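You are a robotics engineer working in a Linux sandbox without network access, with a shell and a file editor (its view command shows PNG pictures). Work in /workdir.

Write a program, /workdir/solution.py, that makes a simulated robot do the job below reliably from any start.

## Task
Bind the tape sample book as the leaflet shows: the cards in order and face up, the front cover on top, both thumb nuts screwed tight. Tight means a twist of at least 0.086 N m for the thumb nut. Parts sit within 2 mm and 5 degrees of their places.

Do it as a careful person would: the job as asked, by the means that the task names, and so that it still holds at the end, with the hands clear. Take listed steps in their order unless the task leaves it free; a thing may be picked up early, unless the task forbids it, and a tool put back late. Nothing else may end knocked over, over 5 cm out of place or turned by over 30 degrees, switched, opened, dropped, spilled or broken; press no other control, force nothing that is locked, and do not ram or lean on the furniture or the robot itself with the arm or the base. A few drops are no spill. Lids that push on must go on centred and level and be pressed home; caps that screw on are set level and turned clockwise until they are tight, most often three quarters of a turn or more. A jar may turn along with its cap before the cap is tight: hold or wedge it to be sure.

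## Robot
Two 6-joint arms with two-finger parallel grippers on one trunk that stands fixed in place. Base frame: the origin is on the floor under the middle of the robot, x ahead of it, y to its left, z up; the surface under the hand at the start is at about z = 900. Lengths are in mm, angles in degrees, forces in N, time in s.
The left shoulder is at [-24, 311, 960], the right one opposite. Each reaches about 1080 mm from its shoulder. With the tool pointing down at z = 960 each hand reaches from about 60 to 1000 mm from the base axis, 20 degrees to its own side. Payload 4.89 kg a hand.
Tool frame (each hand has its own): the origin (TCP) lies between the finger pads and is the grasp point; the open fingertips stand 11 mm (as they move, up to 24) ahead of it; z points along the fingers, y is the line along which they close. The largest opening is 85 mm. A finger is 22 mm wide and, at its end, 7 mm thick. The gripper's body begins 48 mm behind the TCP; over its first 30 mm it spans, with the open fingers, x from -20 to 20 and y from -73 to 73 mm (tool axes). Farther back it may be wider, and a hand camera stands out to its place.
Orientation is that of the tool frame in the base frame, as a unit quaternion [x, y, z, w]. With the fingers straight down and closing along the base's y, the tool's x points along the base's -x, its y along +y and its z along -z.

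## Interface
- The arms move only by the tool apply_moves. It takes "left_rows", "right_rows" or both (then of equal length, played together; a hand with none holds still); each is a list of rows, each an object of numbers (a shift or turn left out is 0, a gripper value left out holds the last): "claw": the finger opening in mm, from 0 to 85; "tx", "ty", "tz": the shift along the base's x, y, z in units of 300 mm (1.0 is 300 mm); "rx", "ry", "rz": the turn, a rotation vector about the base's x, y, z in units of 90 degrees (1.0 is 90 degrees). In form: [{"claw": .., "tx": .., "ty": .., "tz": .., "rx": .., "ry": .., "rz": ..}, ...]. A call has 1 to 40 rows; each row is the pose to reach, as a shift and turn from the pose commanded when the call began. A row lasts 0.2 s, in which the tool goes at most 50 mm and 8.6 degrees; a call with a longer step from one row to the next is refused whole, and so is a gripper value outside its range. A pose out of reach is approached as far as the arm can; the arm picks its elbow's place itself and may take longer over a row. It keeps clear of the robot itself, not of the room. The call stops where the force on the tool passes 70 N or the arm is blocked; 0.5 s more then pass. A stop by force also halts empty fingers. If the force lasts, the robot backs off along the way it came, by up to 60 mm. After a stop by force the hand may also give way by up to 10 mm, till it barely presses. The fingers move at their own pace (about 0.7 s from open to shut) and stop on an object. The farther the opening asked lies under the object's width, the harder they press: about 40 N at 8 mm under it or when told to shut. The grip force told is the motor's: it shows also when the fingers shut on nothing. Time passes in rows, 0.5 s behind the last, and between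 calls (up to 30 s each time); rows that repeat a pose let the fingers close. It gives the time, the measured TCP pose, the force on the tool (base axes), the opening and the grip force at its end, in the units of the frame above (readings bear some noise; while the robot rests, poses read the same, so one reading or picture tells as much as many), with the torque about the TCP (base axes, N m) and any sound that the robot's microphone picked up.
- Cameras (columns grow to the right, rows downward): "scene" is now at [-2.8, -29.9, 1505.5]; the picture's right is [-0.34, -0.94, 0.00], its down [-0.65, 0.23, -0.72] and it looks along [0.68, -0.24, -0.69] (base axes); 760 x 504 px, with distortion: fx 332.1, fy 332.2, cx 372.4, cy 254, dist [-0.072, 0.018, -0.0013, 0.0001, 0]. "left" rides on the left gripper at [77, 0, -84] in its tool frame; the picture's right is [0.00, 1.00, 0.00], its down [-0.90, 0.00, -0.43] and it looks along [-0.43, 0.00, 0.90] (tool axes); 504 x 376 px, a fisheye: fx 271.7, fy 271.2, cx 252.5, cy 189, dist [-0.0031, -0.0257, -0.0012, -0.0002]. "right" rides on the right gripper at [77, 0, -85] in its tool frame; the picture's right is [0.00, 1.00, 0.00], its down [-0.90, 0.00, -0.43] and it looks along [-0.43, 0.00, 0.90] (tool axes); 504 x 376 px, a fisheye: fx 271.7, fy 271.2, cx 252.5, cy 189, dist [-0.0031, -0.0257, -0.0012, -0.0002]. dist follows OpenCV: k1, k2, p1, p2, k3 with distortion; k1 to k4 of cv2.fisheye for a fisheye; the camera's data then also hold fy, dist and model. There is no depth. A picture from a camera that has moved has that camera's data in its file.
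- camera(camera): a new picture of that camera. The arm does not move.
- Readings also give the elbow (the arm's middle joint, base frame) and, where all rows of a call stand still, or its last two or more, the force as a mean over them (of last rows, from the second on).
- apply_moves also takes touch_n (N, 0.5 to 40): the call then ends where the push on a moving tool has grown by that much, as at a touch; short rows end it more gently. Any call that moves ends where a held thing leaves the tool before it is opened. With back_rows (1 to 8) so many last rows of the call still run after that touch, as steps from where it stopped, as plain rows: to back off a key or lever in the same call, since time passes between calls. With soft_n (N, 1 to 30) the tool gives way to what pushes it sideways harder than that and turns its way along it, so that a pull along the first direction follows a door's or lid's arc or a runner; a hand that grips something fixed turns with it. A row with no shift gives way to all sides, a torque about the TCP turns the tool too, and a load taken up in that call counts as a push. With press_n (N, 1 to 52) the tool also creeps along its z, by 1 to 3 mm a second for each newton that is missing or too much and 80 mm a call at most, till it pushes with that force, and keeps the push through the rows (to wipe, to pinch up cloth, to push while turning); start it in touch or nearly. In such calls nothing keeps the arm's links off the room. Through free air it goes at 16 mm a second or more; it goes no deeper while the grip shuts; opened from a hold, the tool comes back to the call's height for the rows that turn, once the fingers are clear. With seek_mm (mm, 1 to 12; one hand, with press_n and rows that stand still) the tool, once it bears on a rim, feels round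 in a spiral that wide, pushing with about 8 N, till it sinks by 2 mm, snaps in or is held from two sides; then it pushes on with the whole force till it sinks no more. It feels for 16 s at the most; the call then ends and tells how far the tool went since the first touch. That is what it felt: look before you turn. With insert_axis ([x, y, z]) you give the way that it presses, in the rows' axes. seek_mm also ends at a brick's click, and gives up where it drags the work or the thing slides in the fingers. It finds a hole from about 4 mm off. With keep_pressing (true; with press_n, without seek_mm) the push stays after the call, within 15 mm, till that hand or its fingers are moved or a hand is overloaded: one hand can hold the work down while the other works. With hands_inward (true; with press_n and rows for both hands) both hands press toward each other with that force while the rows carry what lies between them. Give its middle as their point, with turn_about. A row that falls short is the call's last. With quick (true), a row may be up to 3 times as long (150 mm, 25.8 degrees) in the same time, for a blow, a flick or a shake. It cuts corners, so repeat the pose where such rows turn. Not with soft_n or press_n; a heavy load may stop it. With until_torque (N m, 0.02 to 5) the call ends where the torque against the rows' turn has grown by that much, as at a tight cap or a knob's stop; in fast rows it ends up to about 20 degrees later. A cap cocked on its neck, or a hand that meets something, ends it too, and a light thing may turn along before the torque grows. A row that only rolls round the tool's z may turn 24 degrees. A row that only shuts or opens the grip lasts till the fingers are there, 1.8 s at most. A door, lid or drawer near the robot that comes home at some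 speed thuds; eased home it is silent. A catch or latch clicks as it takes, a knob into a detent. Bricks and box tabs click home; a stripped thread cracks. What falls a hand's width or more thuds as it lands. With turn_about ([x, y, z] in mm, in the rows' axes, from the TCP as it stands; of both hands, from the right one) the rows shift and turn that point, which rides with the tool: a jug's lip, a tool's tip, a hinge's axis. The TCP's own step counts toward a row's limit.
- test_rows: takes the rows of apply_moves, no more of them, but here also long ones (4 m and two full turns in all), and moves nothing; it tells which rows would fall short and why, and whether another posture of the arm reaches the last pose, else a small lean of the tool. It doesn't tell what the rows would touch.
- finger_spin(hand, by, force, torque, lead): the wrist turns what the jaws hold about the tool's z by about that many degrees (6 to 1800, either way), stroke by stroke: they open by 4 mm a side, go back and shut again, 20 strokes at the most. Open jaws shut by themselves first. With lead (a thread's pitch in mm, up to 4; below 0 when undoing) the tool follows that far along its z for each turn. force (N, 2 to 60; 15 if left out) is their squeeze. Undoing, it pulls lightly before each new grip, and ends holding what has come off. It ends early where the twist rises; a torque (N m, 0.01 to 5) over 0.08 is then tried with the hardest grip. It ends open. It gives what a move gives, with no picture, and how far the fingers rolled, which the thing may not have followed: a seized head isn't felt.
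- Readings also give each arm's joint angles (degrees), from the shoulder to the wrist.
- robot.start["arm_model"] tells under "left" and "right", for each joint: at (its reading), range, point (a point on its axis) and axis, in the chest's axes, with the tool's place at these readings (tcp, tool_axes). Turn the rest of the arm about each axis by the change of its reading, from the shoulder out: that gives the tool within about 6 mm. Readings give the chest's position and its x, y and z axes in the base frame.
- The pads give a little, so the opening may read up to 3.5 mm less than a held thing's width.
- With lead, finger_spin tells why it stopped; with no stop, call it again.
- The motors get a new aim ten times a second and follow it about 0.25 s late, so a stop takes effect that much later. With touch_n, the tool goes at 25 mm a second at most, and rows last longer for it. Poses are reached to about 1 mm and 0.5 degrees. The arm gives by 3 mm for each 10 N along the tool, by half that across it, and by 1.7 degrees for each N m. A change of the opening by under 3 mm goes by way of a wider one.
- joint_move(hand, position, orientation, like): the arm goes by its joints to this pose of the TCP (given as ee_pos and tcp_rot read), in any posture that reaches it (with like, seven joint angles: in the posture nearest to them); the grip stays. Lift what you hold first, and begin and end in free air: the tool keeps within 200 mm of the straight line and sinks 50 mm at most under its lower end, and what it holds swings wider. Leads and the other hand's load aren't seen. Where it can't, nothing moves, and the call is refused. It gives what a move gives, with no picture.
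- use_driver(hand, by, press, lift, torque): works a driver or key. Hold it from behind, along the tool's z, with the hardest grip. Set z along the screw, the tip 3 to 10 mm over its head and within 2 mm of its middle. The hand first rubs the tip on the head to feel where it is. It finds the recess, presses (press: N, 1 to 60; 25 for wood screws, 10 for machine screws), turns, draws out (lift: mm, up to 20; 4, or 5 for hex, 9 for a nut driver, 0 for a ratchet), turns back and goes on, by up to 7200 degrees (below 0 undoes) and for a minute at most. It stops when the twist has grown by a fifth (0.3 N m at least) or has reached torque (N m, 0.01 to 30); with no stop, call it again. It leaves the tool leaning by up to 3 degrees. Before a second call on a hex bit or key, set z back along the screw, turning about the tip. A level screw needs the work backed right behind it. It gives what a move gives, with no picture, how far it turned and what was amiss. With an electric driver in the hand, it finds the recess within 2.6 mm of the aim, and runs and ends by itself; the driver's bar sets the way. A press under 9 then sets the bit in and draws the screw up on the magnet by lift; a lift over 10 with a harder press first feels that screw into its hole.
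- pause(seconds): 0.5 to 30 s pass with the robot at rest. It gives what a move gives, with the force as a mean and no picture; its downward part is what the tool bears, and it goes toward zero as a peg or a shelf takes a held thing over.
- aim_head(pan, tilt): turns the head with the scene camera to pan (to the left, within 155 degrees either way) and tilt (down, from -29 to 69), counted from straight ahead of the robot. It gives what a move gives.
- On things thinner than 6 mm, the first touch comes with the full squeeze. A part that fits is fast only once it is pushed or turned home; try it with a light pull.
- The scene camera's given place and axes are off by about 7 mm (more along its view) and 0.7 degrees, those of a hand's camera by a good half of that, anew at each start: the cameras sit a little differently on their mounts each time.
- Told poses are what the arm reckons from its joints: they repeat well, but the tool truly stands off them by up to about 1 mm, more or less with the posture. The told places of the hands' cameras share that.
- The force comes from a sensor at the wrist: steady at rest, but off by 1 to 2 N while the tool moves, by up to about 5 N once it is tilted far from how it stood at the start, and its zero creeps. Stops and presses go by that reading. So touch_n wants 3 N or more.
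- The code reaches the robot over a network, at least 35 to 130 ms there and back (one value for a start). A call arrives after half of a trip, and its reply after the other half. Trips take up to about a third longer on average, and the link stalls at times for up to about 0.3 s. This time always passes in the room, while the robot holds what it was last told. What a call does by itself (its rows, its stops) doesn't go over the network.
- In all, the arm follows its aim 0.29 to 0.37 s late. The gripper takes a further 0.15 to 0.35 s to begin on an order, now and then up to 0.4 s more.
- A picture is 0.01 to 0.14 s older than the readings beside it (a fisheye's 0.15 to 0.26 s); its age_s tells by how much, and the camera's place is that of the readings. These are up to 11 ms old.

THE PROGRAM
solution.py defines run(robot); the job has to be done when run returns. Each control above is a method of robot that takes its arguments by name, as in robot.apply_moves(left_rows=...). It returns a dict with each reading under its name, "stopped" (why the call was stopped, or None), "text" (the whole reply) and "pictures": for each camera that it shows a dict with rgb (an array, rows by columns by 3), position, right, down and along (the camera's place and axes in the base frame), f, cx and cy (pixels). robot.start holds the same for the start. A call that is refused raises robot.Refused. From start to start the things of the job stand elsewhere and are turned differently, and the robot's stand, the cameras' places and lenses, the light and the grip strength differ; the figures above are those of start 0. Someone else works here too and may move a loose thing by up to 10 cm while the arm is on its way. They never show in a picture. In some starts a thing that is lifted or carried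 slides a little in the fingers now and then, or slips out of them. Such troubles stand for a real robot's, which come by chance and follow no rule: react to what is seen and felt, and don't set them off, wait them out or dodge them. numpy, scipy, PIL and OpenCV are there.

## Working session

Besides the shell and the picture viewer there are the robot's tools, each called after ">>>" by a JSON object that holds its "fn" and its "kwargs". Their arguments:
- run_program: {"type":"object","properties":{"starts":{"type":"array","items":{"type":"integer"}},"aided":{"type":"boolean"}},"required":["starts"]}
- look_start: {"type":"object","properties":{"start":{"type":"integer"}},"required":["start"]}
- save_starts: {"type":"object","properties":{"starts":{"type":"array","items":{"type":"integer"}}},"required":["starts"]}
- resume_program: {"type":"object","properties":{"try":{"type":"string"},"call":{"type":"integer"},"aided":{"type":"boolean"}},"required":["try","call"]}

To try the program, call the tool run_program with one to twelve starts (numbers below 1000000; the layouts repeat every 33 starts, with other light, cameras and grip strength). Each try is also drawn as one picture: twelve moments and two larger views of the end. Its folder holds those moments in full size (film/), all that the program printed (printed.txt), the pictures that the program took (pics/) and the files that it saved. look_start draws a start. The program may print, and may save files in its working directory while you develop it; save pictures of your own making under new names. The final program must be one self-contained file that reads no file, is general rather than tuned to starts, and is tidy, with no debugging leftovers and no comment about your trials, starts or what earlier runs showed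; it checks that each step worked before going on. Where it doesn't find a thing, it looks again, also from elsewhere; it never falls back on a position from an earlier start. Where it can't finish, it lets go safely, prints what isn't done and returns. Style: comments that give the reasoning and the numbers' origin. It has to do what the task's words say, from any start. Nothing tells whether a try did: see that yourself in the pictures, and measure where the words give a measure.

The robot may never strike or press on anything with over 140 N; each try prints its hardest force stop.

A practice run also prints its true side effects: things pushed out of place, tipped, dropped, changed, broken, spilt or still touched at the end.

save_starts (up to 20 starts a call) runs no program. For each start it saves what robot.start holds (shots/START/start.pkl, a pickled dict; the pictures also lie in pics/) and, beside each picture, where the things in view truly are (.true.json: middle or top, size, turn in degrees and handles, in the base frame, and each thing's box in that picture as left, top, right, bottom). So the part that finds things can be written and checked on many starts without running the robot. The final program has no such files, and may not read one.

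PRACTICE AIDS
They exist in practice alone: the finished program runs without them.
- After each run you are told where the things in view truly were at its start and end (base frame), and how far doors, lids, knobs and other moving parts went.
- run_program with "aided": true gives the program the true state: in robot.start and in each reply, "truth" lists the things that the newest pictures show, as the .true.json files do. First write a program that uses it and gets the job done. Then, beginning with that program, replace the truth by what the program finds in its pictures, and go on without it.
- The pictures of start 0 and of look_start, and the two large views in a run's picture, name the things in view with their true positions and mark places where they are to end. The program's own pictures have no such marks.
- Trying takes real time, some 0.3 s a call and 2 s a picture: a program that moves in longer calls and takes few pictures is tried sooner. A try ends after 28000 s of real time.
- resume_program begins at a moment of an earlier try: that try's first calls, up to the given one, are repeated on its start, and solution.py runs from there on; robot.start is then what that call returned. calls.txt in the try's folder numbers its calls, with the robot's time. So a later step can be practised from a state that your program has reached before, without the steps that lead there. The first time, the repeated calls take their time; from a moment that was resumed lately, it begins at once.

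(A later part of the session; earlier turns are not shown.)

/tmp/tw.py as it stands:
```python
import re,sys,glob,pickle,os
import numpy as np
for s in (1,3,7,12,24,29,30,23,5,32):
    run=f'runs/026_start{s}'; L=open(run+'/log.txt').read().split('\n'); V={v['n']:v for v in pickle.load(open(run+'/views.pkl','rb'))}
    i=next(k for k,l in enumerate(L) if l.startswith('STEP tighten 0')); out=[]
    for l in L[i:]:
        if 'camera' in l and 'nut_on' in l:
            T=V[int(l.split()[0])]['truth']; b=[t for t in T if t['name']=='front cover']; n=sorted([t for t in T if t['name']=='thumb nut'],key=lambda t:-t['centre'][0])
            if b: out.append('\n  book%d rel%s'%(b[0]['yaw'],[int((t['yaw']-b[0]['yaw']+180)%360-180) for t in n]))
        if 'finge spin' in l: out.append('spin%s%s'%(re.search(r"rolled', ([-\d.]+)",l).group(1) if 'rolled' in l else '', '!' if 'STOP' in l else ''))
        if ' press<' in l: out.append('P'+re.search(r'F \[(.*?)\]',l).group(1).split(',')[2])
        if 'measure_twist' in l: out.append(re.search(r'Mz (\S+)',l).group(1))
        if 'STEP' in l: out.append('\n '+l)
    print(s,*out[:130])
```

```bash
cd /workdir; sed -i 's/for s in (1,3,7,12,24,29,30,23,5,32)/for s in (2026,2021,2005,2019,2001)/; s/026_start/027_start/; s/out\[:130\]/out[:220]/' /tmp/tw.py; python3 /tmp/tw.py; for s in 2026 2029; do grep -B12 "didn't get hold" runs/027_start$s/log.txt | grep -E "TRUE|NutFit|set_claw" | cut -c1-150; grep -A14 "didn't get hold" runs/027_start$s/log.txt | grep TRUE; echo; done
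```

```text
2026 
 STEP tighten 0 
  book167 rel[107, -37] P 15.5 spin120.0 spin120.0 spin120.0 spin16.0! -0.01 -0.04 0.09 0.11 0.05 0.06 0.05 0.04 0.08 0.1 0.1 -0.04 
 STEP tighten 1 
  book165 rel[116, -37] P 14.0 spin120.0 spin120.0 spin120.0 spin120.0 spin120.0 spin19.0! -0.01 0.03 0.07 0.0 0.05 0.06 0.07 0.1 0.09 0.06 0.09 -0.03 
  book165 rel[116, -30] P 14.8 spin63.0! -0.01 -0.01 -0.02 0.0 0.04 0.04 0.1 0.11 0.08 0.04 0.05 -0.02
2021 
 STEP tighten 0 
  book36 rel[-141, -122] P 18.9 spin120.0 spin120.0 spin120.0 spin120.0 spin120.0 spin120.0 spin120.0 spin120.0 0.01 0.0 0.09 0.08 0.05 0.09 0.1 0.16 0.08 0.11 0.08 0.0 
 STEP tighten 1 
  book-9 rel[-140, -103] P 19.6 spin120.0 spin120.0 spin120.0 spin120.0 spin120.0 spin120.0 spin120.0 spin120.0 0.0 0.0 0.07 0.05 0.05 0.07 0.11 0.1 0.07 0.08 0.08 0.0 
  book-9 rel[-126, -104] P 20.0 spin120.0 spin120.0 spin120.0 spin120.0 spin120.0 spin120.0 spin120.0 spin120.0 0.02 0.02 0.1 0.09 0.03 0.07 0.09 0.13 0.07 0.08 0.07 0.01 
  book-9 rel[-127, -104] P 16.9 spin120.0 spin120.0 spin120.0 spin120.0 spin120.0 spin120.0 spin120.0 spin120.0 0.02 0.0 0.08 0.08 0.06 0.0 0.08 0.12 0.12 0.11 0.06 0.01 
  book-9 rel[-128, -104] P 19.2 spin120.0 spin120.0 spin120.0 spin120.0 spin120.0 spin120.0 spin120.0 spin120.0 0.02 0.02 0.1 0.08 0.07 0.05 0.11 0.12 0.12 0.13 0.09 0.01 
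  book-10 rel[-128, -103] P 16.9 spin120.0 spin120.0 spin120.0 spin120.0 spin120.0 spin120.0 spin120.0 spin120.0 0.02 0.0 0.13 0.1 0.07 0.04 0.02 0.09 0.14 0.08 0.1 0.02
2005 
 STEP tighten 0 
  book22 rel[-144, -163] P 19.3 spin120.0 spin120.0 spin120.0 spin46.0! -0.02 -0.01 0.06 0.11 0.06 0.07 0.1 0.08 0.07 0.11 0.13 0.0 
 STEP tighten 1 
  book-9 rel[-144, -146] P 21.1 spin120.0 spin120.0 spin120.0 spin79.0! -0.01 0.0 0.11 0.05 0.07 0.05 0.06 0.07 0.09 0.09 0.12 -0.01
2019 
 STEP tighten 0 
  book-157 rel[-180, -174] P 14.1 spin120.0 spin120.0 spin120.0 spin81.0! 0.01 0.01 0.13 0.15 0.12 0.07 0.1 0.03 0.06 0.08 0.1 -0.01 
 STEP tighten 1 
  book-157 rel[-169, -174] P 15.1 spin120.0 spin120.0 spin80.0! 0.0 0.01 0.01 0.04 0.08 0.11 0.13 0.11 0.1 0.08 -0.02 0.0
2001 
 STEP tighten 0 
  book167 rel[16, 29] P 19.2 spin120.0 spin120.0 spin77.0! 0.0 0.0 0.14 0.15 0.15 0.17 0.0 
 STEP tighten 1 
  book167 rel[23, 29] P 16.5 spin120.0 spin120.0 spin85.0! 0.0 0.01 0.13 0.12 0.13 0.16 0.0
      TRUE thumb nut [753.0, -121.0, 906.0] 131.0 0
      NutFit <genexpr> [ 714.74 -156.    900.  ] share 1.00 True
266 t478 R apply set_claw<close_on<seat_nut<start_nut [714.9, -155.8, 927.3] F [0.0, -0.3, 0.4] Mz 0.02 w 9.5 j 11.0 -78.7  

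      TRUE thumb nut [514.0, -295.0, 906.0] 147.0 0
      NutFit <genexpr> [ 535.32 -205.09  900.  ] share 1.00 True
201 t290 R apply set_claw<close_on<seat_nut<start_nut [535.9, -204.8, 927.5] F [-0.7, -0.4, -1.1] Mz 0.01 w 9.2 j 9.5 -80.5  
```

```bash
cd /workdir; for s in 2001 2026 2019 2029 2031 2007 2013 2017 2022 2023 2005 2021; do echo -n "$s: "; awk '/^STEP/{if(n)printf "%s:%d ",name,last-first; name=$2=="bind"?substr($3,1,2):substr($2,1,2) $3; first=last; n=1} /^[0-9]+ /{last=$1} END{printf "%s:%d",name,last-first}' runs/027_start$s/log.txt; echo -n "  slides $(grep -c 'set_claw<slide_book' runs/027_start$s/log.txt) drags $(grep -c 'rest<rub<drag' runs/027_start$s/log.txt) press $(grep -c 'lower<press_home' runs/027_start$s/log.txt) "; grep CAL runs/027_start$s/log.txt | cut -c4-12; done; ls -la --time-style=full-iso runs/027_start2001/solution.py runs/027_start2001/film.png runs/027_start2021/film.png runs/027_start2013/film.png
```

```text
2001: pr:18 re:20 or:19 ye:20 gr:20 bl:20 pu:18 pi:33 fr:18 st0:47 st1:46 ti0:35 ti1:39  slides 0 drags 0 press 2 CAL 0.190
2026: pr:18 re:20 or:24 ye:20 gr:20 bl:21 pu:18 pi:36 fr:18 st0:49 st1:74 ti0:41 ti1:89  slides 0 drags 0 press 4 CAL 0.219
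2019: pr:18 re:20 or:19 ye:20 gr:25 bl:21 pu:19 pi:19 fr:18 st0:47 st1:47 ti0:42 ti1:42  slides 0 drags 0 press 0 CAL 0.210
2029: pr:18 re:20 or:19 ye:26 gr:20 bl:20 pu:18 pi:20 fr:18 st0:73 st1:46 ti0:37 ti1:44  slides 0 drags 0 press 0 CAL 0.211
2031: pr:18 re:20 or:19 ye:24 gr:20 bl:20 pu:18 pi:18 fr:18 st0:47 st1:46 ti0:33 ti1:37  slides 0 drags 0 press 0 CAL 0.257
2007: pr:18 re:23 or:21 ye:22 gr:22 bl:22 pu:20 pi:20 fr:20 st0:47 st1:49 ti0:52 ti1:55  slides 4 drags 0 press 0 CAL 0.238
2013: pr:18 re:20 or:19 ye:20 gr:19 bl:20 pu:18 pi:18 fr:18 st0:46 st1:46 ti0:35 ti1:37  slides 0 drags 0 press 0 CAL 0.207
2017: pr:18 re:20 or:19 ye:20 gr:20 bl:20 pu:18 pi:18 fr:18 st0:47 st1:47 ti0:34 ti1:43  slides 0 drags 0 press 0 CAL 0.215
2022: pr:18 re:20 or:22 ye:19 gr:22 bl:26 pu:19 pi:18 fr:20 st0:46 st1:49 ti0:31 ti1:37  slides 0 drags 0 press 0 CAL 0.195
2023: pr:18 re:20 or:19 ye:21 gr:20 bl:21 pu:18 pi:18 fr:18 st0:47 st1:47 ti0:33 ti1:37  slides 0 drags 0 press 0 CAL 0.262
2005: pr:18 re:22 or:28 ye:23 gr:23 bl:22 pu:31 pi:20 fr:25 st0:52 st1:52 ti0:75 ti1:58  slides 4 drags 0 press 2 CAL 0.278
2021: pr:18 re:35 or:21 ye:21 gr:23 bl:22 pu:20 pi:20 fr:20 st0:51 st1:53 ti0:77 ti1:267  slides 8 drags 0 press 0 CAL 0.171
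-rw-r--r-- 1 agent agent 1641818 1970-01-01 00:00:00.000000000 +0000 runs/027_start2001/film.png
-rw-r--r-- 1 agent agent   98463 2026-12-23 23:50:59.850559740 +0000 runs/027_start2001/solution.py
-rw-r--r-- 1 agent agent 1631410 1970-01-01 00:00:00.000000000 +0000 runs/027_start2013/film.png
-rw-r--r-- 1 agent agent 1621362 1970-01-01 00:00:00.000000000 +0000 runs/027_start2021/film.png
```

```bash
cd /workdir; wc -l src/*.py; cat dev/build.sh; cat src/10_parts.py
```

```text
  120 src/10_parts.py
  530 src/20_vision.py
  250 src/30_arm.py
  206 src/40_plan.py
  635 src/50_job.py
 1741 total
#!/bin/bash
# build.sh        -> final program;  build.sh dev [extra files] -> with tracing
cd /workdir
if [ "$1" = dev ]; then shift; cat src/*.py dev/wrap.py "$@" > solution.py; else cat src/*.py > solution.py; fi
python3 -c "import ast;ast.parse(open('solution.py').read())" && wc -l solution.py
import copy
import functools
import itertools

import cv2
import numpy as np
from scipy.optimize import least_squares
from scipy.spatial.transform import Rotation

# --------------------------------------------------------------------------
# The parts. Sizes (mm) are measured in rectified pictures of the hand camera.
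# A sheet (card or cover) has its frame in the middle of its top face: x along
# it, y towards the spine (the edge with the holes), z up.
# --------------------------------------------------------------------------
CARDS = ("red", "orange", "yellow", "green", "blue", "purple", "pink")  # leaflet, steps 2 to 8
ORDER = ("back",) + CARDS + ("front",)                                  # steps 1 to 9
HALF_LENGTH, HALF_WIDTH = 75.0, 26.0
THICK = {name: 3.0 if name in CARDS else 4.0 for name in ORDER}
TAB_X = {name: 19.5 * (i - 3) for i, name in enumerate(CARDS)}          # index tabs on the fore-edge
TAB_HALF, TAB_OUT = 8.0, 7.0
POSTS = np.array([[-50.0, 17.0, 0.0], [50.0, 17.0, 0.0]])               # the holes lie there too
TABLE_Z = 900.0
POST_TOP = TABLE_Z + 37.0
RAIL_TOP = TABLE_Z + 14.0
NUT_RADIUS, NUT_HEIGHT = 8.6, 12.0
COLLAR_RADIUS, COLLAR_HEIGHT = 5.5, 4.0                                 # the nut's knurled head sits on a collar
NUT_PITCH = 0.8                                                         # of an M5 thread, as on a 5 mm post
# Height of each sheet's top face in the finished book.
LEVEL = dict(zip(ORDER, TABLE_Z + np.cumsum([THICK[name] for name in ORDER])))


# --------------------------------------------------------------------------
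# Poses are 4 x 4 matrices in the base frame.
# --------------------------------------------------------------------------
def pose(position=(0.0, 0.0, 0.0), axes=np.eye(3)):
    matrix = np.eye(4)
    matrix[:3, :3], matrix[:3, 3] = axes, position
    return matrix


def turn(axis, degrees):
    return cv2.Rodrigues(np.radians(degrees) * np.eye(3)["xyz".index(axis)])[0]


def rotvec(axes):
    return Rotation.from_matrix(axes).as_rotvec(degrees=True)


def nudge(values):
    """The pose for a shift (three values, mm) and a rotation vector (three values, degrees)."""
    return pose(values[:3], cv2.Rodrigues(np.radians(values[3:6]))[0])


def shifted(frame, x=0.0, y=0.0, z=0.0):
    return pose((x, y, z)) @ frame


def at_height(frame, z):
    return shifted(frame, z=z - frame[2, 3])


def lying(x, y, z, yaw):
    return pose((x, y, z), turn("z", yaw))


def place(frame, points):
    return np.asarray(points, float) @ frame[:3, :3].T + frame[:3, 3]


def inverse(frame):
    return np.linalg.inv(frame)


def bearing(vector):
    return np.degrees(np.arctan2(vector[1], vector[0]))


def yaw_of(frame):
    return bearing(frame[:, 0])


def tilt_of(frame):
    return np.degrees(np.arccos(np.clip(frame[2, 2], -1.0, 1.0)))


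def levelled(frame, z):
    return lying(frame[0, 3], frame[1, 3], z, yaw_of(frame))


def wrap(degrees):
    return (degrees + 180.0) % 360.0 - 180.0


def grid(xs, ys, z=0.0):
    x, y = np.meshgrid(xs, ys)
    return np.stack([x, y, np.full(x.shape, float(z))], axis=-1)


def around(frame, reach):
    """The window (x from, x to, y from, y to) round a place."""
    x, y = frame[:2, 3]
    return x - reach, x + reach, y - reach, y + reach


def hole_gap(one, other):
    """How far the worse pair of holes of two sheets lies apart, seen from above."""
    return np.linalg.norm((place(one, POSTS) - place(other, POSTS))[:, :2], axis=1).max()


def distance(one, other):
    """Between two places, seen from above."""
    return float(np.linalg.norm(one[:2, 3] - other[:2, 3]))


def finger_reach(opening):
    """How far the fingertips stand ahead of the TCP. They swing on 57 mm links, from
    11 mm when open to 24 mm when shut."""
    return -32.5 + np.sqrt(57.0 ** 2 - (opening / 2.0 - 5.5) ** 2)
```

```bash
cd /workdir; cat src/50_job.py
```

```text
# --------------------------------------------------------------------------
# The job
# --------------------------------------------------------------------------
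# The part of the table that the right arm can work on (x from, x to, y from, y to).
WORK_AREA = (220.0, 1020.0, -640.0, -20.0)
SURVEY_LINES = (-300.0, -190.0, -400.0)        # the y of a survey, and of those that follow if it fails
LEFT_PARK = pose((350.0, 330.0, 1180.0), DOWN)
# A step takes one to three rounds; each mishap adds a few. Beyond these it is given up.
ROUNDS, TROUBLES = 30, 10
# Where a part is tried (mm) while it stands on a post's tip. The tips lead in from 1.5 mm off.
SEARCH = [np.zeros(2)] + [1.7 * turn("z", angle)[:2, 0] for angle in (0, 180, 60, 240, 120, 300)]
# Twists in N m. Tight is 0.086; a reading must pass that by twice the sensor's noise of 0.015. The
# nuts are turned to 0.16, about as much as the pads bring to bear on a head of this size.
TIGHT, TWIST = 0.086 + 0.03, 0.16
# A nut has 4.8 mm or six turns to go. Five are made with the book lying free: only when the
# nut meets the cover would the book turn along.
FREE_TURNS = 1800.0


class Binder:
    def __init__(self, robot):
        self.robot, self.optics = robot, Optics()
        self.right, self.left = Hand(robot, "right"), Hand(robot, "left")
        self.top, self.book = "back", None      # the book's uppermost sheet, and its pose
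        self.loose, self.homes = {}, {}         # where each unbound sheet was last seen, and first
        self.nuts = []                          # where the loose nuts were last seen
        self.rails, self.table_edge = NO_POINTS, WORK_AREA[3]
        self.turned = [0.0, 0.0]                # how far the nut on each post has been turned
        self.held_width, self.returns = 0.0, []     # of the thing in the hand; tool poses to put it down at
        self.trail = []                         # the poses by which the left hand has come
        self.upset = False                      # whether the hands stand where a step broke off
        self.begin_step()

    def begin_step(self):
        self.troubles = 0
        self.bumps, self.drags, self.presses = [], [], 0    # what has been tried in this step
        self.grip, self.held = None, None       # the last grip on its sheet, and the sheet's pose in it
        self.touched = False                    # whether the sheet may have moved since it was seen

    def obstacles(self, without=None):
        sheets = {**self.loose, self.top: self.book}
        clouds = [sheet_points(name, frame) for name, frame in sheets.items() if name != without]
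        if without != self.top:
            clouds += [place(at_height(self.book, z), POSTS) for z in np.arange(POST_TOP, TABLE_Z, -8.0)]
            clouds += [nut_points(self.book @ pose(post)) for post, turned in zip(POSTS, self.turned) if turned]
        return np.vstack([self.rails, *clouds, *self.bumps, *map(nut_points, self.nuts)])

    # ---- looking ---------------------------------------------------------
    def look(self):
        """The exposure varies from picture to picture, so one that is largely blown out is taken again."""
        views = []
        while len(views) < 3 and all(view.blown > 0.3 for view in views):
            picture = self.robot.camera(camera="right")["pictures"]["right"]
            views.append(View(picture, self.right.tool, self.right.opening, self.optics))
        return min(views, key=lambda view: view.blown)

    def look_from(self, tools):
        """A view with open fingers from the first of these tool poses that the arm reaches, or None."""
        tool = next((tool for tool in tools if self.right.can_be(tool, 85.0)), None)
        if tool is None:
            return None
        self.right.travel(tool, claw=85)
        return self.look()

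    def survey(self, y, stops=((370, 0), (520, 0), (680, 0), (840, -15)), z=1130.0):
        """Pictures from these stops (x, lean) along the table; each covers about as much as it is high."""
        views = (self.look_from(pose((x, y + left, z), turn("y", lean) @ DOWN) for left in (0, 50, 100)) for x, lean in stops)
        return [view for view in views if view is not None]

    def heights(self, name):
        """Where a sheet's top face may be: in the book, or on a rest, the table or the posts."""
        if name == self.top:
            return [LEVEL[name]]
        return [z + THICK[name] for z in (RAIL_TOP, TABLE_Z, POST_TOP - 8.0)]

    def search(self, name, near):
        """Looks for a sheet round the place near, then all over the table."""
        x, y = near[:2, 3]
        for survey in [(y, ((x - 50, 0), (x + 40, 0)), 1060.0), *zip(SURVEY_LINES)]:
            frame = find_sheet(self.survey(*survey), name, WORK_AREA, self.heights(name), LEANS)
            if frame is not None:
                return frame
        raise Trouble(f"the {name} sheet is nowhere to be seen face up")

    def settled(self, view, name, frame):
        """A sheet that seems level and at a height where it can lie is taken to lie just so. From
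        close by, heights are good to 1.8 mm and tilts to 2 degrees; a shadow may more than double that."""
        z = min(self.heights(name)[:2] + [LEVEL[name]], key=lambda z: abs(z - frame[2, 3]))
        off = max(tilt_of(frame) / 2.0, abs(z - frame[2, 3]) / 1.8)
        if name != self.top and off > 1.0:
            seen, level = (Fit([view], name, f, slack=(0.5, 0.3), reach=3.0) for f in (frame, levelled(frame, z)))
            if off > 2.5 or level.share < seen.share - 0.04:
                return frame
        return levelled(Fit([view], name, levelled(frame, z), slack=(2.0, 1.0), reach=3.0).frame, z)

    def close_look(self, name, frame, grip):
        """A sheet's pose from close above frame, or None if it isn't there. The look is from over the
        grip if there is one, so that the camera errs just as it does for the sheet in the hand."""
        level = levelled(frame, max(sheet_points(name, frame)[:, 2].max() + 35.0, POST_TOP + 12.0))
        view = self.look_from(level @ choice.tool for choice in ([grip] if grip else []) + grips(name))
        if view is None:
            return None
        fit = Fit([view], name, frame, slack=(5.0, 4.0), reach=7.0)
        frame = fit.frame if fit.good and fit.share > 0.7 else find_sheet([view], name, around(frame, 50.0), self.heights(name))
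        return None if frame is None else self.settled(view, name, frame)

    def sight(self, name, frame, grip=None):
        """Where a sheet is now; it was last seen at frame, but may have been moved since."""
        seen = self.close_look(name, frame, grip)
        if seen is None:
            frame = self.search(name, frame)
            seen = self.close_look(name, frame, grip)
        if seen is None and name == self.top:
            return levelled(frame, LEVEL[name])
        return frame if seen is None else seen

    def sight_book(self, grip=None):
        self.book = self.sight(self.top, self.book, grip)

    def sight_leaflet(self, views, sheets):
        """The leaflet stands to the right of all the sheets."""
        y = min((frame[1, 3] for frame in sheets.values()), default=SURVEY_LINES[0])
        self.right.leaflet = find_leaflet(views, (*WORK_AREA[:2], y - 300.0, y)) or self.right.leaflet

    def nut_guesses(self, views):
        """Likely places of loose nuts: on the front cover aside of the posts, and on the bare table."""
        guesses = []
        if self.top == "front":
            for guess in rough_nuts(views, around(self.book, 100.0), LEVEL["front"]):
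                from_posts = np.linalg.norm(place(self.book, POSTS) - guess[:3, 3], axis=1).min()
                if beside(self.book, guess[None, :3, 3])[0] < -4.0 and from_posts > 10.0:
                    guesses.append(guess)
        taken = np.vstack([self.rails, *(sheet_points(n, f) for n, f in {**self.loose, self.top: self.book}.items())])
        table = self.rails[:, 0].min() - 30.0, self.rails[:, 0].max() + 30.0, self.right.leaflet[0], self.table_edge - 10.0
        for guess in rough_nuts(views, table, TABLE_Z):
            if np.linalg.norm(taken[:, :2] - guess[:2, 3], axis=1).min() > 7.0:
                guesses.append(guess)
        return guesses

    def look_at_nut(self, guess, ahead):
        """A view with the TCP this far ahead of a nut. The camera is 77 mm behind the TCP, so
        65 gives a view from straight above and -10 a slanting one."""
        x, y, z = guess[:3, 3]
        return self.look_from(shifted(tips_at(x, y, max(TRAVEL_Z, z + 35.0), 85.0, yaw), *turn("z", yaw)[:2, 0] * ahead)
                              for yaw in (0, 45, -45, 90, -90, 135, -135))

    def sight_nut(self, guess):
        """The pose of the loose nut near guess, however it lies, or None."""
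        views = [self.look_at_nut(guess, ahead) for ahead in (65.0, -10.0)]
        if None in views:
            return None
        fit = next((fit for fit in (NutFit(view, guess, reach=7.0) for view in views) if fit.good), None)
        return fit.frame if fit is not None and is_upright(views[1], fit.frame) else fallen_nut(views, guess)

    # ---- getting ready -----------------------------------------------------
    def prepare(self):
        """Finds everything, and the camera's error. The left hand starts over the work and makes way."""
        self.left.move(at_height(LEFT_PARK, self.left.aim[2, 3]), claw=0)
        self.right.move(at_height(self.right.aim, max(self.right.aim[2, 3], 1200.0)))
        self.right.move(pose((420, SURVEY_LINES[0], 1200), DOWN))
        views, sheets = [], {}
        for y in SURVEY_LINES:
            views += self.survey(y)
            self.optics.wood = wood_hue(views[:4])
            for name in (name for name in ORDER if name not in sheets):
                # The back cover lies on the table, the other sheets on the rests.
                z = self.heights(name)[0]
                frame = find_sheet(views[-4:], name, WORK_AREA, [z])
                if frame is not None and tilt_of(frame) < 6.0:
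                    sheets[name] = levelled(frame, z)
            self.sight_leaflet(views, sheets)
            if len(sheets) == len(ORDER) and self.right.leaflet:
                break
        else:
            raise Trouble("not seen: " + (", ".join(name for name in ORDER if name not in sheets) or "the leaflet"))
        for yaw in (0, -90, 90):
            self.right.travel(pose((*sheets["back"][:2, 3], 1020), turn("z", yaw) @ DOWN))
            views.append(self.look())
        if calibrate(self.optics, views, sheets) > 0.6:
            raise Trouble("the pictures don't agree with each other")
        for name, frame in sheets.items():
            sheets[name] = levelled(Fit(views, name, frame, slack=(0.5, 0.3), reach=9.0).frame, frame[2, 3])
        self.sight_leaflet(views, sheets)
        self.book, self.loose, self.homes = sheets.pop("back"), sheets, dict(sheets)
        self.rails = np.vstack([rail_points(frame) for frame in sheets.values()])
        # The rests stand on the table, so it reaches at least that far to the left.
        self.table_edge = self.rails[:, 1].max() + 15.0
        self.nuts = self.nut_guesses(views)[:2]
        return True

    # ---- handling ----------------------------------------------------------
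    def holding(self):
        """The pads give, so the opening reads up to 3.5 mm less than the width."""
        return -3.5 < self.right.opening - self.held_width < 2.5

    def close_on(self, tool, opening, width, what):
        """Goes down round a thing and grips it, 8 mm under its width for the full squeeze.
        Where that fails, the fingertips' places are noted, so that the next grip differs."""
        hand, self.held_width = self.right, width
        hand.travel(shifted(tool, z=16.0), claw=opening)
        short = hand.lower(tool, step=2.5)
        tips = place(hand.tool, [(0, side * (opening / 2 + 4), finger_reach(opening)) for side in (-1, 1)])
        if short < 2.0:
            hand.set_claw(width - 8.0)
        if short >= 2.0 or not self.holding():
            self.bumps.append(tips + (0, 0, 2.0))
            raise Trouble(f"the fingers didn't get hold of {what}")

    def put_down(self):
        """Sets what the hand holds down at a place meant for that; failing that, right where it is."""
        hand = self.right
        for tool in self.returns:
            try:
                hand.travel(shifted(tool, z=15.0), step=30.0, height=POST_TOP + 8.0)
                break
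            except (Trouble, self.robot.Refused):
                if hand.opening < self.held_width - 5.0:
                    return
        hand.lower(shifted(hand.aim, z=TABLE_Z - 1.0 - hand.tip_z()), step=2.0, force=3.0)

    def let_go(self):
        """Leaves both hands empty and above the work, from wherever a step broke off."""
        hand = self.right
        hand.rest()
        while self.trail:
            self.left.play(self.left.way(self.left.aim, self.trail.pop(), step=30.0))
        if self.returns and hand.opening > self.held_width - 5.0:
            self.put_down()
        if self.held is not None:
            name = ORDER[ORDER.index(self.top) + 1]
            self.loose[name] = levelled(hand.tool @ self.held, self.heights(name)[0])
        self.returns, self.held, hand.load = [], None, NO_POINTS
        if hand.tip_z() < TRAVEL_Z - 1.0:
            hand.set_claw(hand.opening + 14.0)
            hand.rest()
            hand.rise(TRAVEL_Z - hand.tip_z())

    def slide_book(self, suits):
        """Slides the book over the table to where the arms can work on it."""
        hand = self.right
        self.sight_book()
        plan = plan_slide(hand, self.book, self.obstacles(without=self.top), self.table_edge, suits)
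        if plan is None:
            raise Trouble("the book lies out of the arms' reach")
        start, end, book = plan
        hand.travel(shifted(start, z=40.0), claw=76.0)
        if hand.lower(start, step=2.5) > 2.0:
            raise Trouble("a finger met something beside the book")
        hand.set_claw(2 * HALF_WIDTH - 4.0)
        hand.move(end, step=10.0, swing=4.0)
        hand.set_claw(76.0)
        self.book = book
        self.sight_book()

    # ---- sheets ------------------------------------------------------------
    def drag(self, name, may_meet, suits=lambda end: True):
        """Draws a sheet with the fingertips to where it can be gripped. The push is light, since the
        rest under it stands loose. Returns whether there was a way that hadn't been tried."""
        hand, frame = self.right, self.loose[name]
        plan = plan_drag(hand, name, frame, self.obstacles(without=name), self.table_edge, may_meet,
                         lambda end: suits(end) and all(distance(end, tried) > 25.0 for tried in self.drags))
        if plan is None:
            return False
        tool, end = plan
        self.drags.append(end)
        self.bumps, self.touched = [], True
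        hand.travel(shifted(tool, z=15.0), claw=0.0)
< truncated lines 270-340 >
...   self.carry(at_height(self.book, CARRY_Z))
        self.look_at_held(name)
        for offset in SEARCH[:1] + SEARCH:
            goal = shifted(at_height(self.book, POST_TOP + THICK[name] + 4.0), *offset)
            for _ in range(4):
                hand.move(goal @ inverse(self.held), step=10.0)
                self.look_at_held(name)
                if hole_gap(hand.tool @ self.held, goal) < 0.8:
                    break
            # 10 mm down, the holes are 6 mm on the posts. A sheet that stands on one post tips instead.
            short = hand.lower(shifted(hand.aim, z=-10.0), step=1.0, force=3.0)
            self.look_at_held(name)
            frame = hand.tool @ self.held
            if short < 2.0 and tilt_of(frame) < 3.0 and frame[2, 3] - THICK[name] < POST_TOP - 3.0:
                return
            hand.rise(POST_TOP + 8.0 - sheet_points(name, frame)[:, 2].min())
        raise Trouble(f"the {name} sheet doesn't go onto the posts")

    def fetch(self, name):
        """Takes a sheet from where it lies to the book, unless something has to be done first."""
        hand, grip = self.right, self.choose_grip(name)
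        if grip is None:
            return
        self.grip, covered = grip, self.covers_book(name)
        if not covered:
            self.sight_book(grip)
            self.loose[name] = self.sight(name, self.loose[name], grip)
        frame = self.loose[name]
        if not (serves(hand, grip, name, self.book, spare=0.0) and hand.can_be(frame @ grip.tool, grip.opening, spare=0.0)
                and fingers_fit(frame @ grip.tool, grip.opening - 2.0, self.obstacles(without=name))):
            return
        self.touched = True
        self.close_on(frame @ grip.tool, grip.opening, grip.width, f"the {name} sheet")
        self.bumps, self.presses = [], 0
        self.returns, self.held = [self.homes[name] @ grip.tool], inverse(hand.tool) @ frame
        hand.load = sheet_points(name, self.held)
        if tilt_of(frame) > 3.0:
            # Its lower side is raised first, which also frees a sheet that has jammed on the posts.
            hand.move(levelled(frame, sheet_points(name, frame)[:, 2].max()) @ inverse(self.held), step=5.0, swing=4.0)
        if covered:
            self.uncover_book(name)
        self.thread(name)
        # The fingertips stop just over the stack, clear of its tabs; the sheet slides down the rest.
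        hand.lower(shifted(hand.aim, z=LEVEL[self.top] + 1.2 - hand.tip_z()), step=2.5, force=5.0)
        self.returns, self.held, hand.load = [], None, NO_POINTS
        self.loose[name] = at_height(self.book, LEVEL[name])
        hand.set_claw(grip.opening)

    def press_home(self, name, frame):
        """Pushes down a sheet that hangs on the posts, midway between them, and stirs it off whatever it has caught on."""
        hand = self.right
        x, y, _ = place(frame, POSTS.mean(axis=0))
        tools = (tips_at(x, y, LEVEL[name] - 1.0, 0.0, yaw_of(frame) + flip) for flip in (180, 0, 90, -90))
        tool = next((tool for tool in tools if hand.can_be(tool, 0.0)), None)
        if tool is None:
            raise Trouble("the book lies out of the arm's reach")
        self.touched, self.presses = True, self.presses + 1
        hand.travel(shifted(tool, z=TRAVEL_Z - LEVEL[name]), claw=0.0)
        if hand.lower(tool, step=1.5, force=4.0) > 2.5:
            hand.rub([1.5 * turn("z", angle)[:2, 0] for angle in range(0, 720, 45)] + [(0.0, 0.0)], force=4.0)
        hand.rise(TRAVEL_Z - hand.tip_z())
        self.loose[name] = at_height(self.book, LEVEL[name])

    def bind(self, name):
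        """Returns True once a picture shows this sheet lying flat on the book."""
        if not self.touched:
            self.fetch(name)
        if not self.touched:
            return False
        frame = self.loose[name] = self.sight(name, self.loose[name], self.grip)
        self.touched = False
        # To lie on the stack beside the posts, a sheet has to be 11 mm off.
        above = frame[2, 3] - LEVEL[name]
        if hole_gap(frame, self.book) > 8.0 or above < -2.5:
            return False
        if (above < 1.8 and tilt_of(frame) < 2.0) or (self.presses and above < 2.8 and tilt_of(frame) < 3.5):
            self.top, self.book = name, levelled(self.loose.pop(name), LEVEL[name])
            return True
        if self.presses < 2:
            self.press_home(name, frame)
        return False

    # ---- nuts --------------------------------------------------------------
    def nut_on(self, post):
        """The nut on this post as a close look shows it, or None."""
        guess = at_height(self.book @ pose(POSTS[post]), LEVEL["front"] + 1.5)
        for ahead in (65.0, 40.0):
            view = self.look_at_nut(guess, ahead)
            fit = None if view is None else NutFit(view, guess, reach=3.0)
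            if fit is not None and fit.good and distance(fit.frame, guess) < 3.5:
                return fit.frame
        return None

    def find_nut(self):
        """The pose of a loose nut. It is no longer counted among the obstacles."""
        for y in SURVEY_LINES:
            guesses = self.nut_guesses(self.survey(y))
            for guess in guesses[:4]:
                nut = self.sight_nut(guess)
                if nut is not None:
                    others = [other for other in guesses if distance(other, guess) > 1.5 * NUT_RADIUS]
                    self.nuts = [] if any(self.turned) else others[:1]
                    return nut
        raise Trouble("no loose nut is to be seen within reach")

    def shift_nut(self, nut):
        """Sets a nut that can't go onto a post as it lies down in the open, turned towards upright."""
        obstacles = self.obstacles()
        spots = grid(np.arange(*WORK_AREA[:2], 15.0), np.arange(self.right.leaflet[0] + 110.0, self.table_edge - 50.0, 15.0))
        spots = spots.reshape(-1, 3)
        # The nearest spots that have 35 mm of room all round, or as much as there is.
        room = np.array([np.linalg.norm(obstacles[:, :2] - spot[:2], axis=1).min() for spot in spots])
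        order = np.argsort(np.linalg.norm(spots[:, :2] - nut[:2, 3], axis=1) + 10.0 * np.maximum(35.0 - room, 0.0))
        plan = plan_nut_shift(self.right, nut, obstacles, spots[order[:30:5]])
        if plan is None:
            self.bumps = []
            raise Trouble("the nut lies out of the fingers' reach")
        tool, down, width = plan
        self.close_on(tool, width + 15.0, width, "the nut")
        self.returns, self.right.load = [down], nut_points(inverse(tool) @ nut)
        self.let_go()

    def check_held_nut(self, held):
        """A nut that has slid can't be aimed: one view doesn't tell a slide downward from one
        sideways. The fit is good to 2 mm, and SEARCH makes up for 3."""
        fit = NutFit(self.look(), self.right.tool @ held, reach=7.0)
        slid = (inverse(self.right.tool) @ fit.frame)[0, 3] - held[0, 3] if fit.good else 0.0
        if abs(slid) > 2.8 or not self.holding():
            raise Trouble("the nut has slid in the fingers")

    def seat_nut(self, post, yaw):
        """Takes a loose nut and sets it on a post. Returns whether it did; it is then still held."""
        hand, nut = self.right, self.find_nut()
        # The less the hand has to turn with the nut, the shorter the carry.
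        tools = (tips_at(*nut[:2, 3], nut[2, 3] + NUT_TIPS, 2 * NUT_RADIUS, yaw - a) for a in sorted(range(-90, 271, 15), key=abs))
        obstacles = self.obstacles()
        tool = next((tool for tool in tools if hand.can_follow([tool, shifted(tool, z=60.0)], NUT_OPENING)
                     and fingers_fit(tool, NUT_OPENING, obstacles)), None)
        if tool is None or tilt_of(nut) > 1.0:
            self.shift_nut(nut)
            return False
        self.close_on(tool, NUT_OPENING, 2 * NUT_RADIUS, "the nut")
        held = inverse(tool) @ nut
        # The middle of the cover is the nearest place to put it down for a new grip.
        self.returns = [tips_at(*self.book[:2, 3], LEVEL["front"] + NUT_TIPS, 2 * NUT_RADIUS, yaw), tool]
        x, y, _ = place(self.book, POSTS[post])
        over = tips_at(x, y, POST_TOP + NUT_TIPS + 3.0, 2 * NUT_RADIUS, yaw)
        hand.travel(shifted(over, z=8.0), step=30.0, height=tip_height(over, 2 * NUT_RADIUS) + 8.0)
        for offset in SEARCH:
            self.check_held_nut(held)
            if self.catch_thread(shifted(over, *offset)):
                self.returns = []
                return True
        raise Trouble("the nut doesn't go onto the post")

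    def catch_thread(self, over):
        """Lowers the held nut from 3 mm over a post's tip. Returns whether it has caught the thread."""
        hand, goal = self.right, shifted(over, z=-10.0)
        hand.move(over, step=10.0)
        free = hand.force[2]
        # On its thread the nut stands 3.6 mm lower than on the tip: 3.4 mm short of the goal, not 7.
        if 1.5 < hand.lower(goal, step=1.0) < 5.2:
            return True
        # That height misleads if the nut has slid; but one that has caught draws 2 N of the book's weight along.
        hand.move(over, step=5.0)
        caught = hand.force[2] < free - 1.2
        if caught:
            hand.lower(goal, step=1.0)
        return caught

    def straddle(self, nut, yaw):
        """Brings the open fingers down round a nut on its post. Returns the tool's pose."""
        hand = self.right
        tool = tips_at(*nut[:2, 3], nut[2, 3] + NUT_TIPS - 1.0, 2 * NUT_RADIUS, yaw)
        hand.travel(shifted(tool, z=18.0), claw=NUT_OPENING)
        if hand.lower(tool, step=2.5) > 2.0:
            raise Trouble("a finger met something beside the nut")
        return tool

    def start_nut(self, post):
        """Returns True once a picture shows a nut on this post that has had its free turns."""
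        hand = self.right
        self.sight_book()
        nut = self.nut_on(post)
        if nut is not None and self.turned[post] >= FREE_TURNS:
            return True
        yaw, _ = next(strokes(hand, self.book, post, FREE_STROKE), (None, None))
        if yaw is None:
            self.slide_book(lambda book: any(strokes(hand, book, post, FREE_STROKE)))
            return False
        if nut is None:
            self.turned[post] = 0.0
            if not self.seat_nut(post, yaw):
                return False
        else:
            self.straddle(shifted(nut, z=2.0), yaw)
        # Counted beforehand, so that a call that breaks off can't lead to too many turns.
        self.turned[post] += FREE_TURNS / 2
        hand.spin(FREE_TURNS / 2, TWIST)
        return False

    def hold_book(self, tool):
        """Presses the left fingertips on the cover. The arm gives 1 mm for about 1.6 N; with 16 N
        the book's friction on the table alone bears well over TWIST."""
        hand, above = self.left, shifted(tool, z=20.0)
        for stop, step in ((above @ pose((0, 0, -120.0)), 40.0), (above, 25.0), (shifted(tool, z=7.0), 8.0)):
            self.trail.append(hand.aim)
            hand.move(stop, claw=0.0, step=step)
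        free = hand.force[2]
        if not 1.5 < hand.lower(shifted(tool, z=-5.0), step=1.0) < 9.0:
            raise Trouble("the left hand doesn't feel the cover where it should be")
        hand.press(10.0)
        if hand.force[2] - free < 10.0:
            raise Trouble("the left hand doesn't bear on the cover")

    def measure_twist(self):
        """Grips the nut hard and turns it on until the wrist reads TWIST. Returns the highest reading:
        so much the nut has borne. The pads slip and catch from knurl to knurl, 22 degrees apart."""
        hand, self.held_width = self.right, 2 * NUT_RADIUS
        hand.rest()
        zero, tool, twist = hand.moment[2], hand.aim, 0.0
        hand.set_claw(0.0)
        for degrees in range(2, 27, 3):
            hand.play([tool @ lying(0, 0, 0, degrees)] * 3)
            twist = max(twist, hand.moment[2] - zero) if self.holding() else 0.0
            if twist >= TWIST:
                break
        hand.set_claw(NUT_OPENING)
        return twist

    def tighten(self, post):
        """Returns True once the nut on this post has been measured to be tight."""
        hand = self.right
        self.sight_book()
        # After a mishap, another way to stand is tried.
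        ways = list(itertools.islice(holds(hand, self.left, self.book, post), 2 * self.troubles + 1))
        if not ways:
            self.slide_book(lambda book: any(holds(hand, self.left, book, post, spare=2.5)))
            return False
        hold, yaw = ways[2 * self.troubles % len(ways)]
        nut = self.nut_on(post)
        if nut is None:
            raise Trouble("the nut isn't on its post")
        tool = self.straddle(nut, yaw)
        self.hold_book(hold)
        # One short stroke a call keeps the camera out of the left hand's way.
        for _ in range(8):
            stopped = hand.spin(HELD_STROKE, TWIST)
            hand.move(tool, claw=NUT_OPENING)
            if stopped:
                break
        twist = self.measure_twist()
        if twist < TIGHT:
            raise Trouble(f"nut {post + 1} bears only {twist:.2f} N m")
        self.let_go()
        print(f"Nut {post + 1} bears a twist of {twist:.2f} N m.")
        return True

    # ---- the whole ---------------------------------------------------------
    def persist(self, step, *arguments):
        """Repeats a step, from a fresh look each time, until it has seen its own success."""
        self.begin_step()
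        for _ in range(ROUNDS):
            try:
                if self.upset:
                    self.let_go()
                self.upset = False
                if step(*arguments):
                    return True
            except (Trouble, self.robot.Refused) as trouble:
                print(f"Trouble: {trouble}")
                self.upset, self.troubles = True, self.troubles + 1
                if self.troubles == TROUBLES:
                    break
        return False

    def withdraw(self):
        self.let_go()
        self.right.move(at_height(self.right.aim, max(self.right.aim[2, 3], 1080.0)))


def run(robot):
    job = Binder(robot)
    steps = [("find the parts", job.prepare)]
    steps += [(f"put on the {name} sheet", job.bind, name) for name in ORDER[1:]]
    steps += [(f"screw on nut {post + 1}", job.start_nut, post) for post in (0, 1)]
    finish = [(f"tighten nut {post + 1}", job.tighten, post) for post in (0, 1)]
    # Each step builds on the one before; only the nuts are tightened each for itself.
    while steps and job.persist(*steps[0][1:]):
        steps.pop(0)
    steps += [step for step in finish if steps or not job.persist(*step[1:])]
    try:
        job.withdraw()
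    except (Trouble, robot.Refused) as trouble:
        print(f"The hands could not be cleared: {trouble}")
    print("Not done: " + ", ".join(step[0] for step in steps) if steps else "The book is bound and both nuts are tight.")
```

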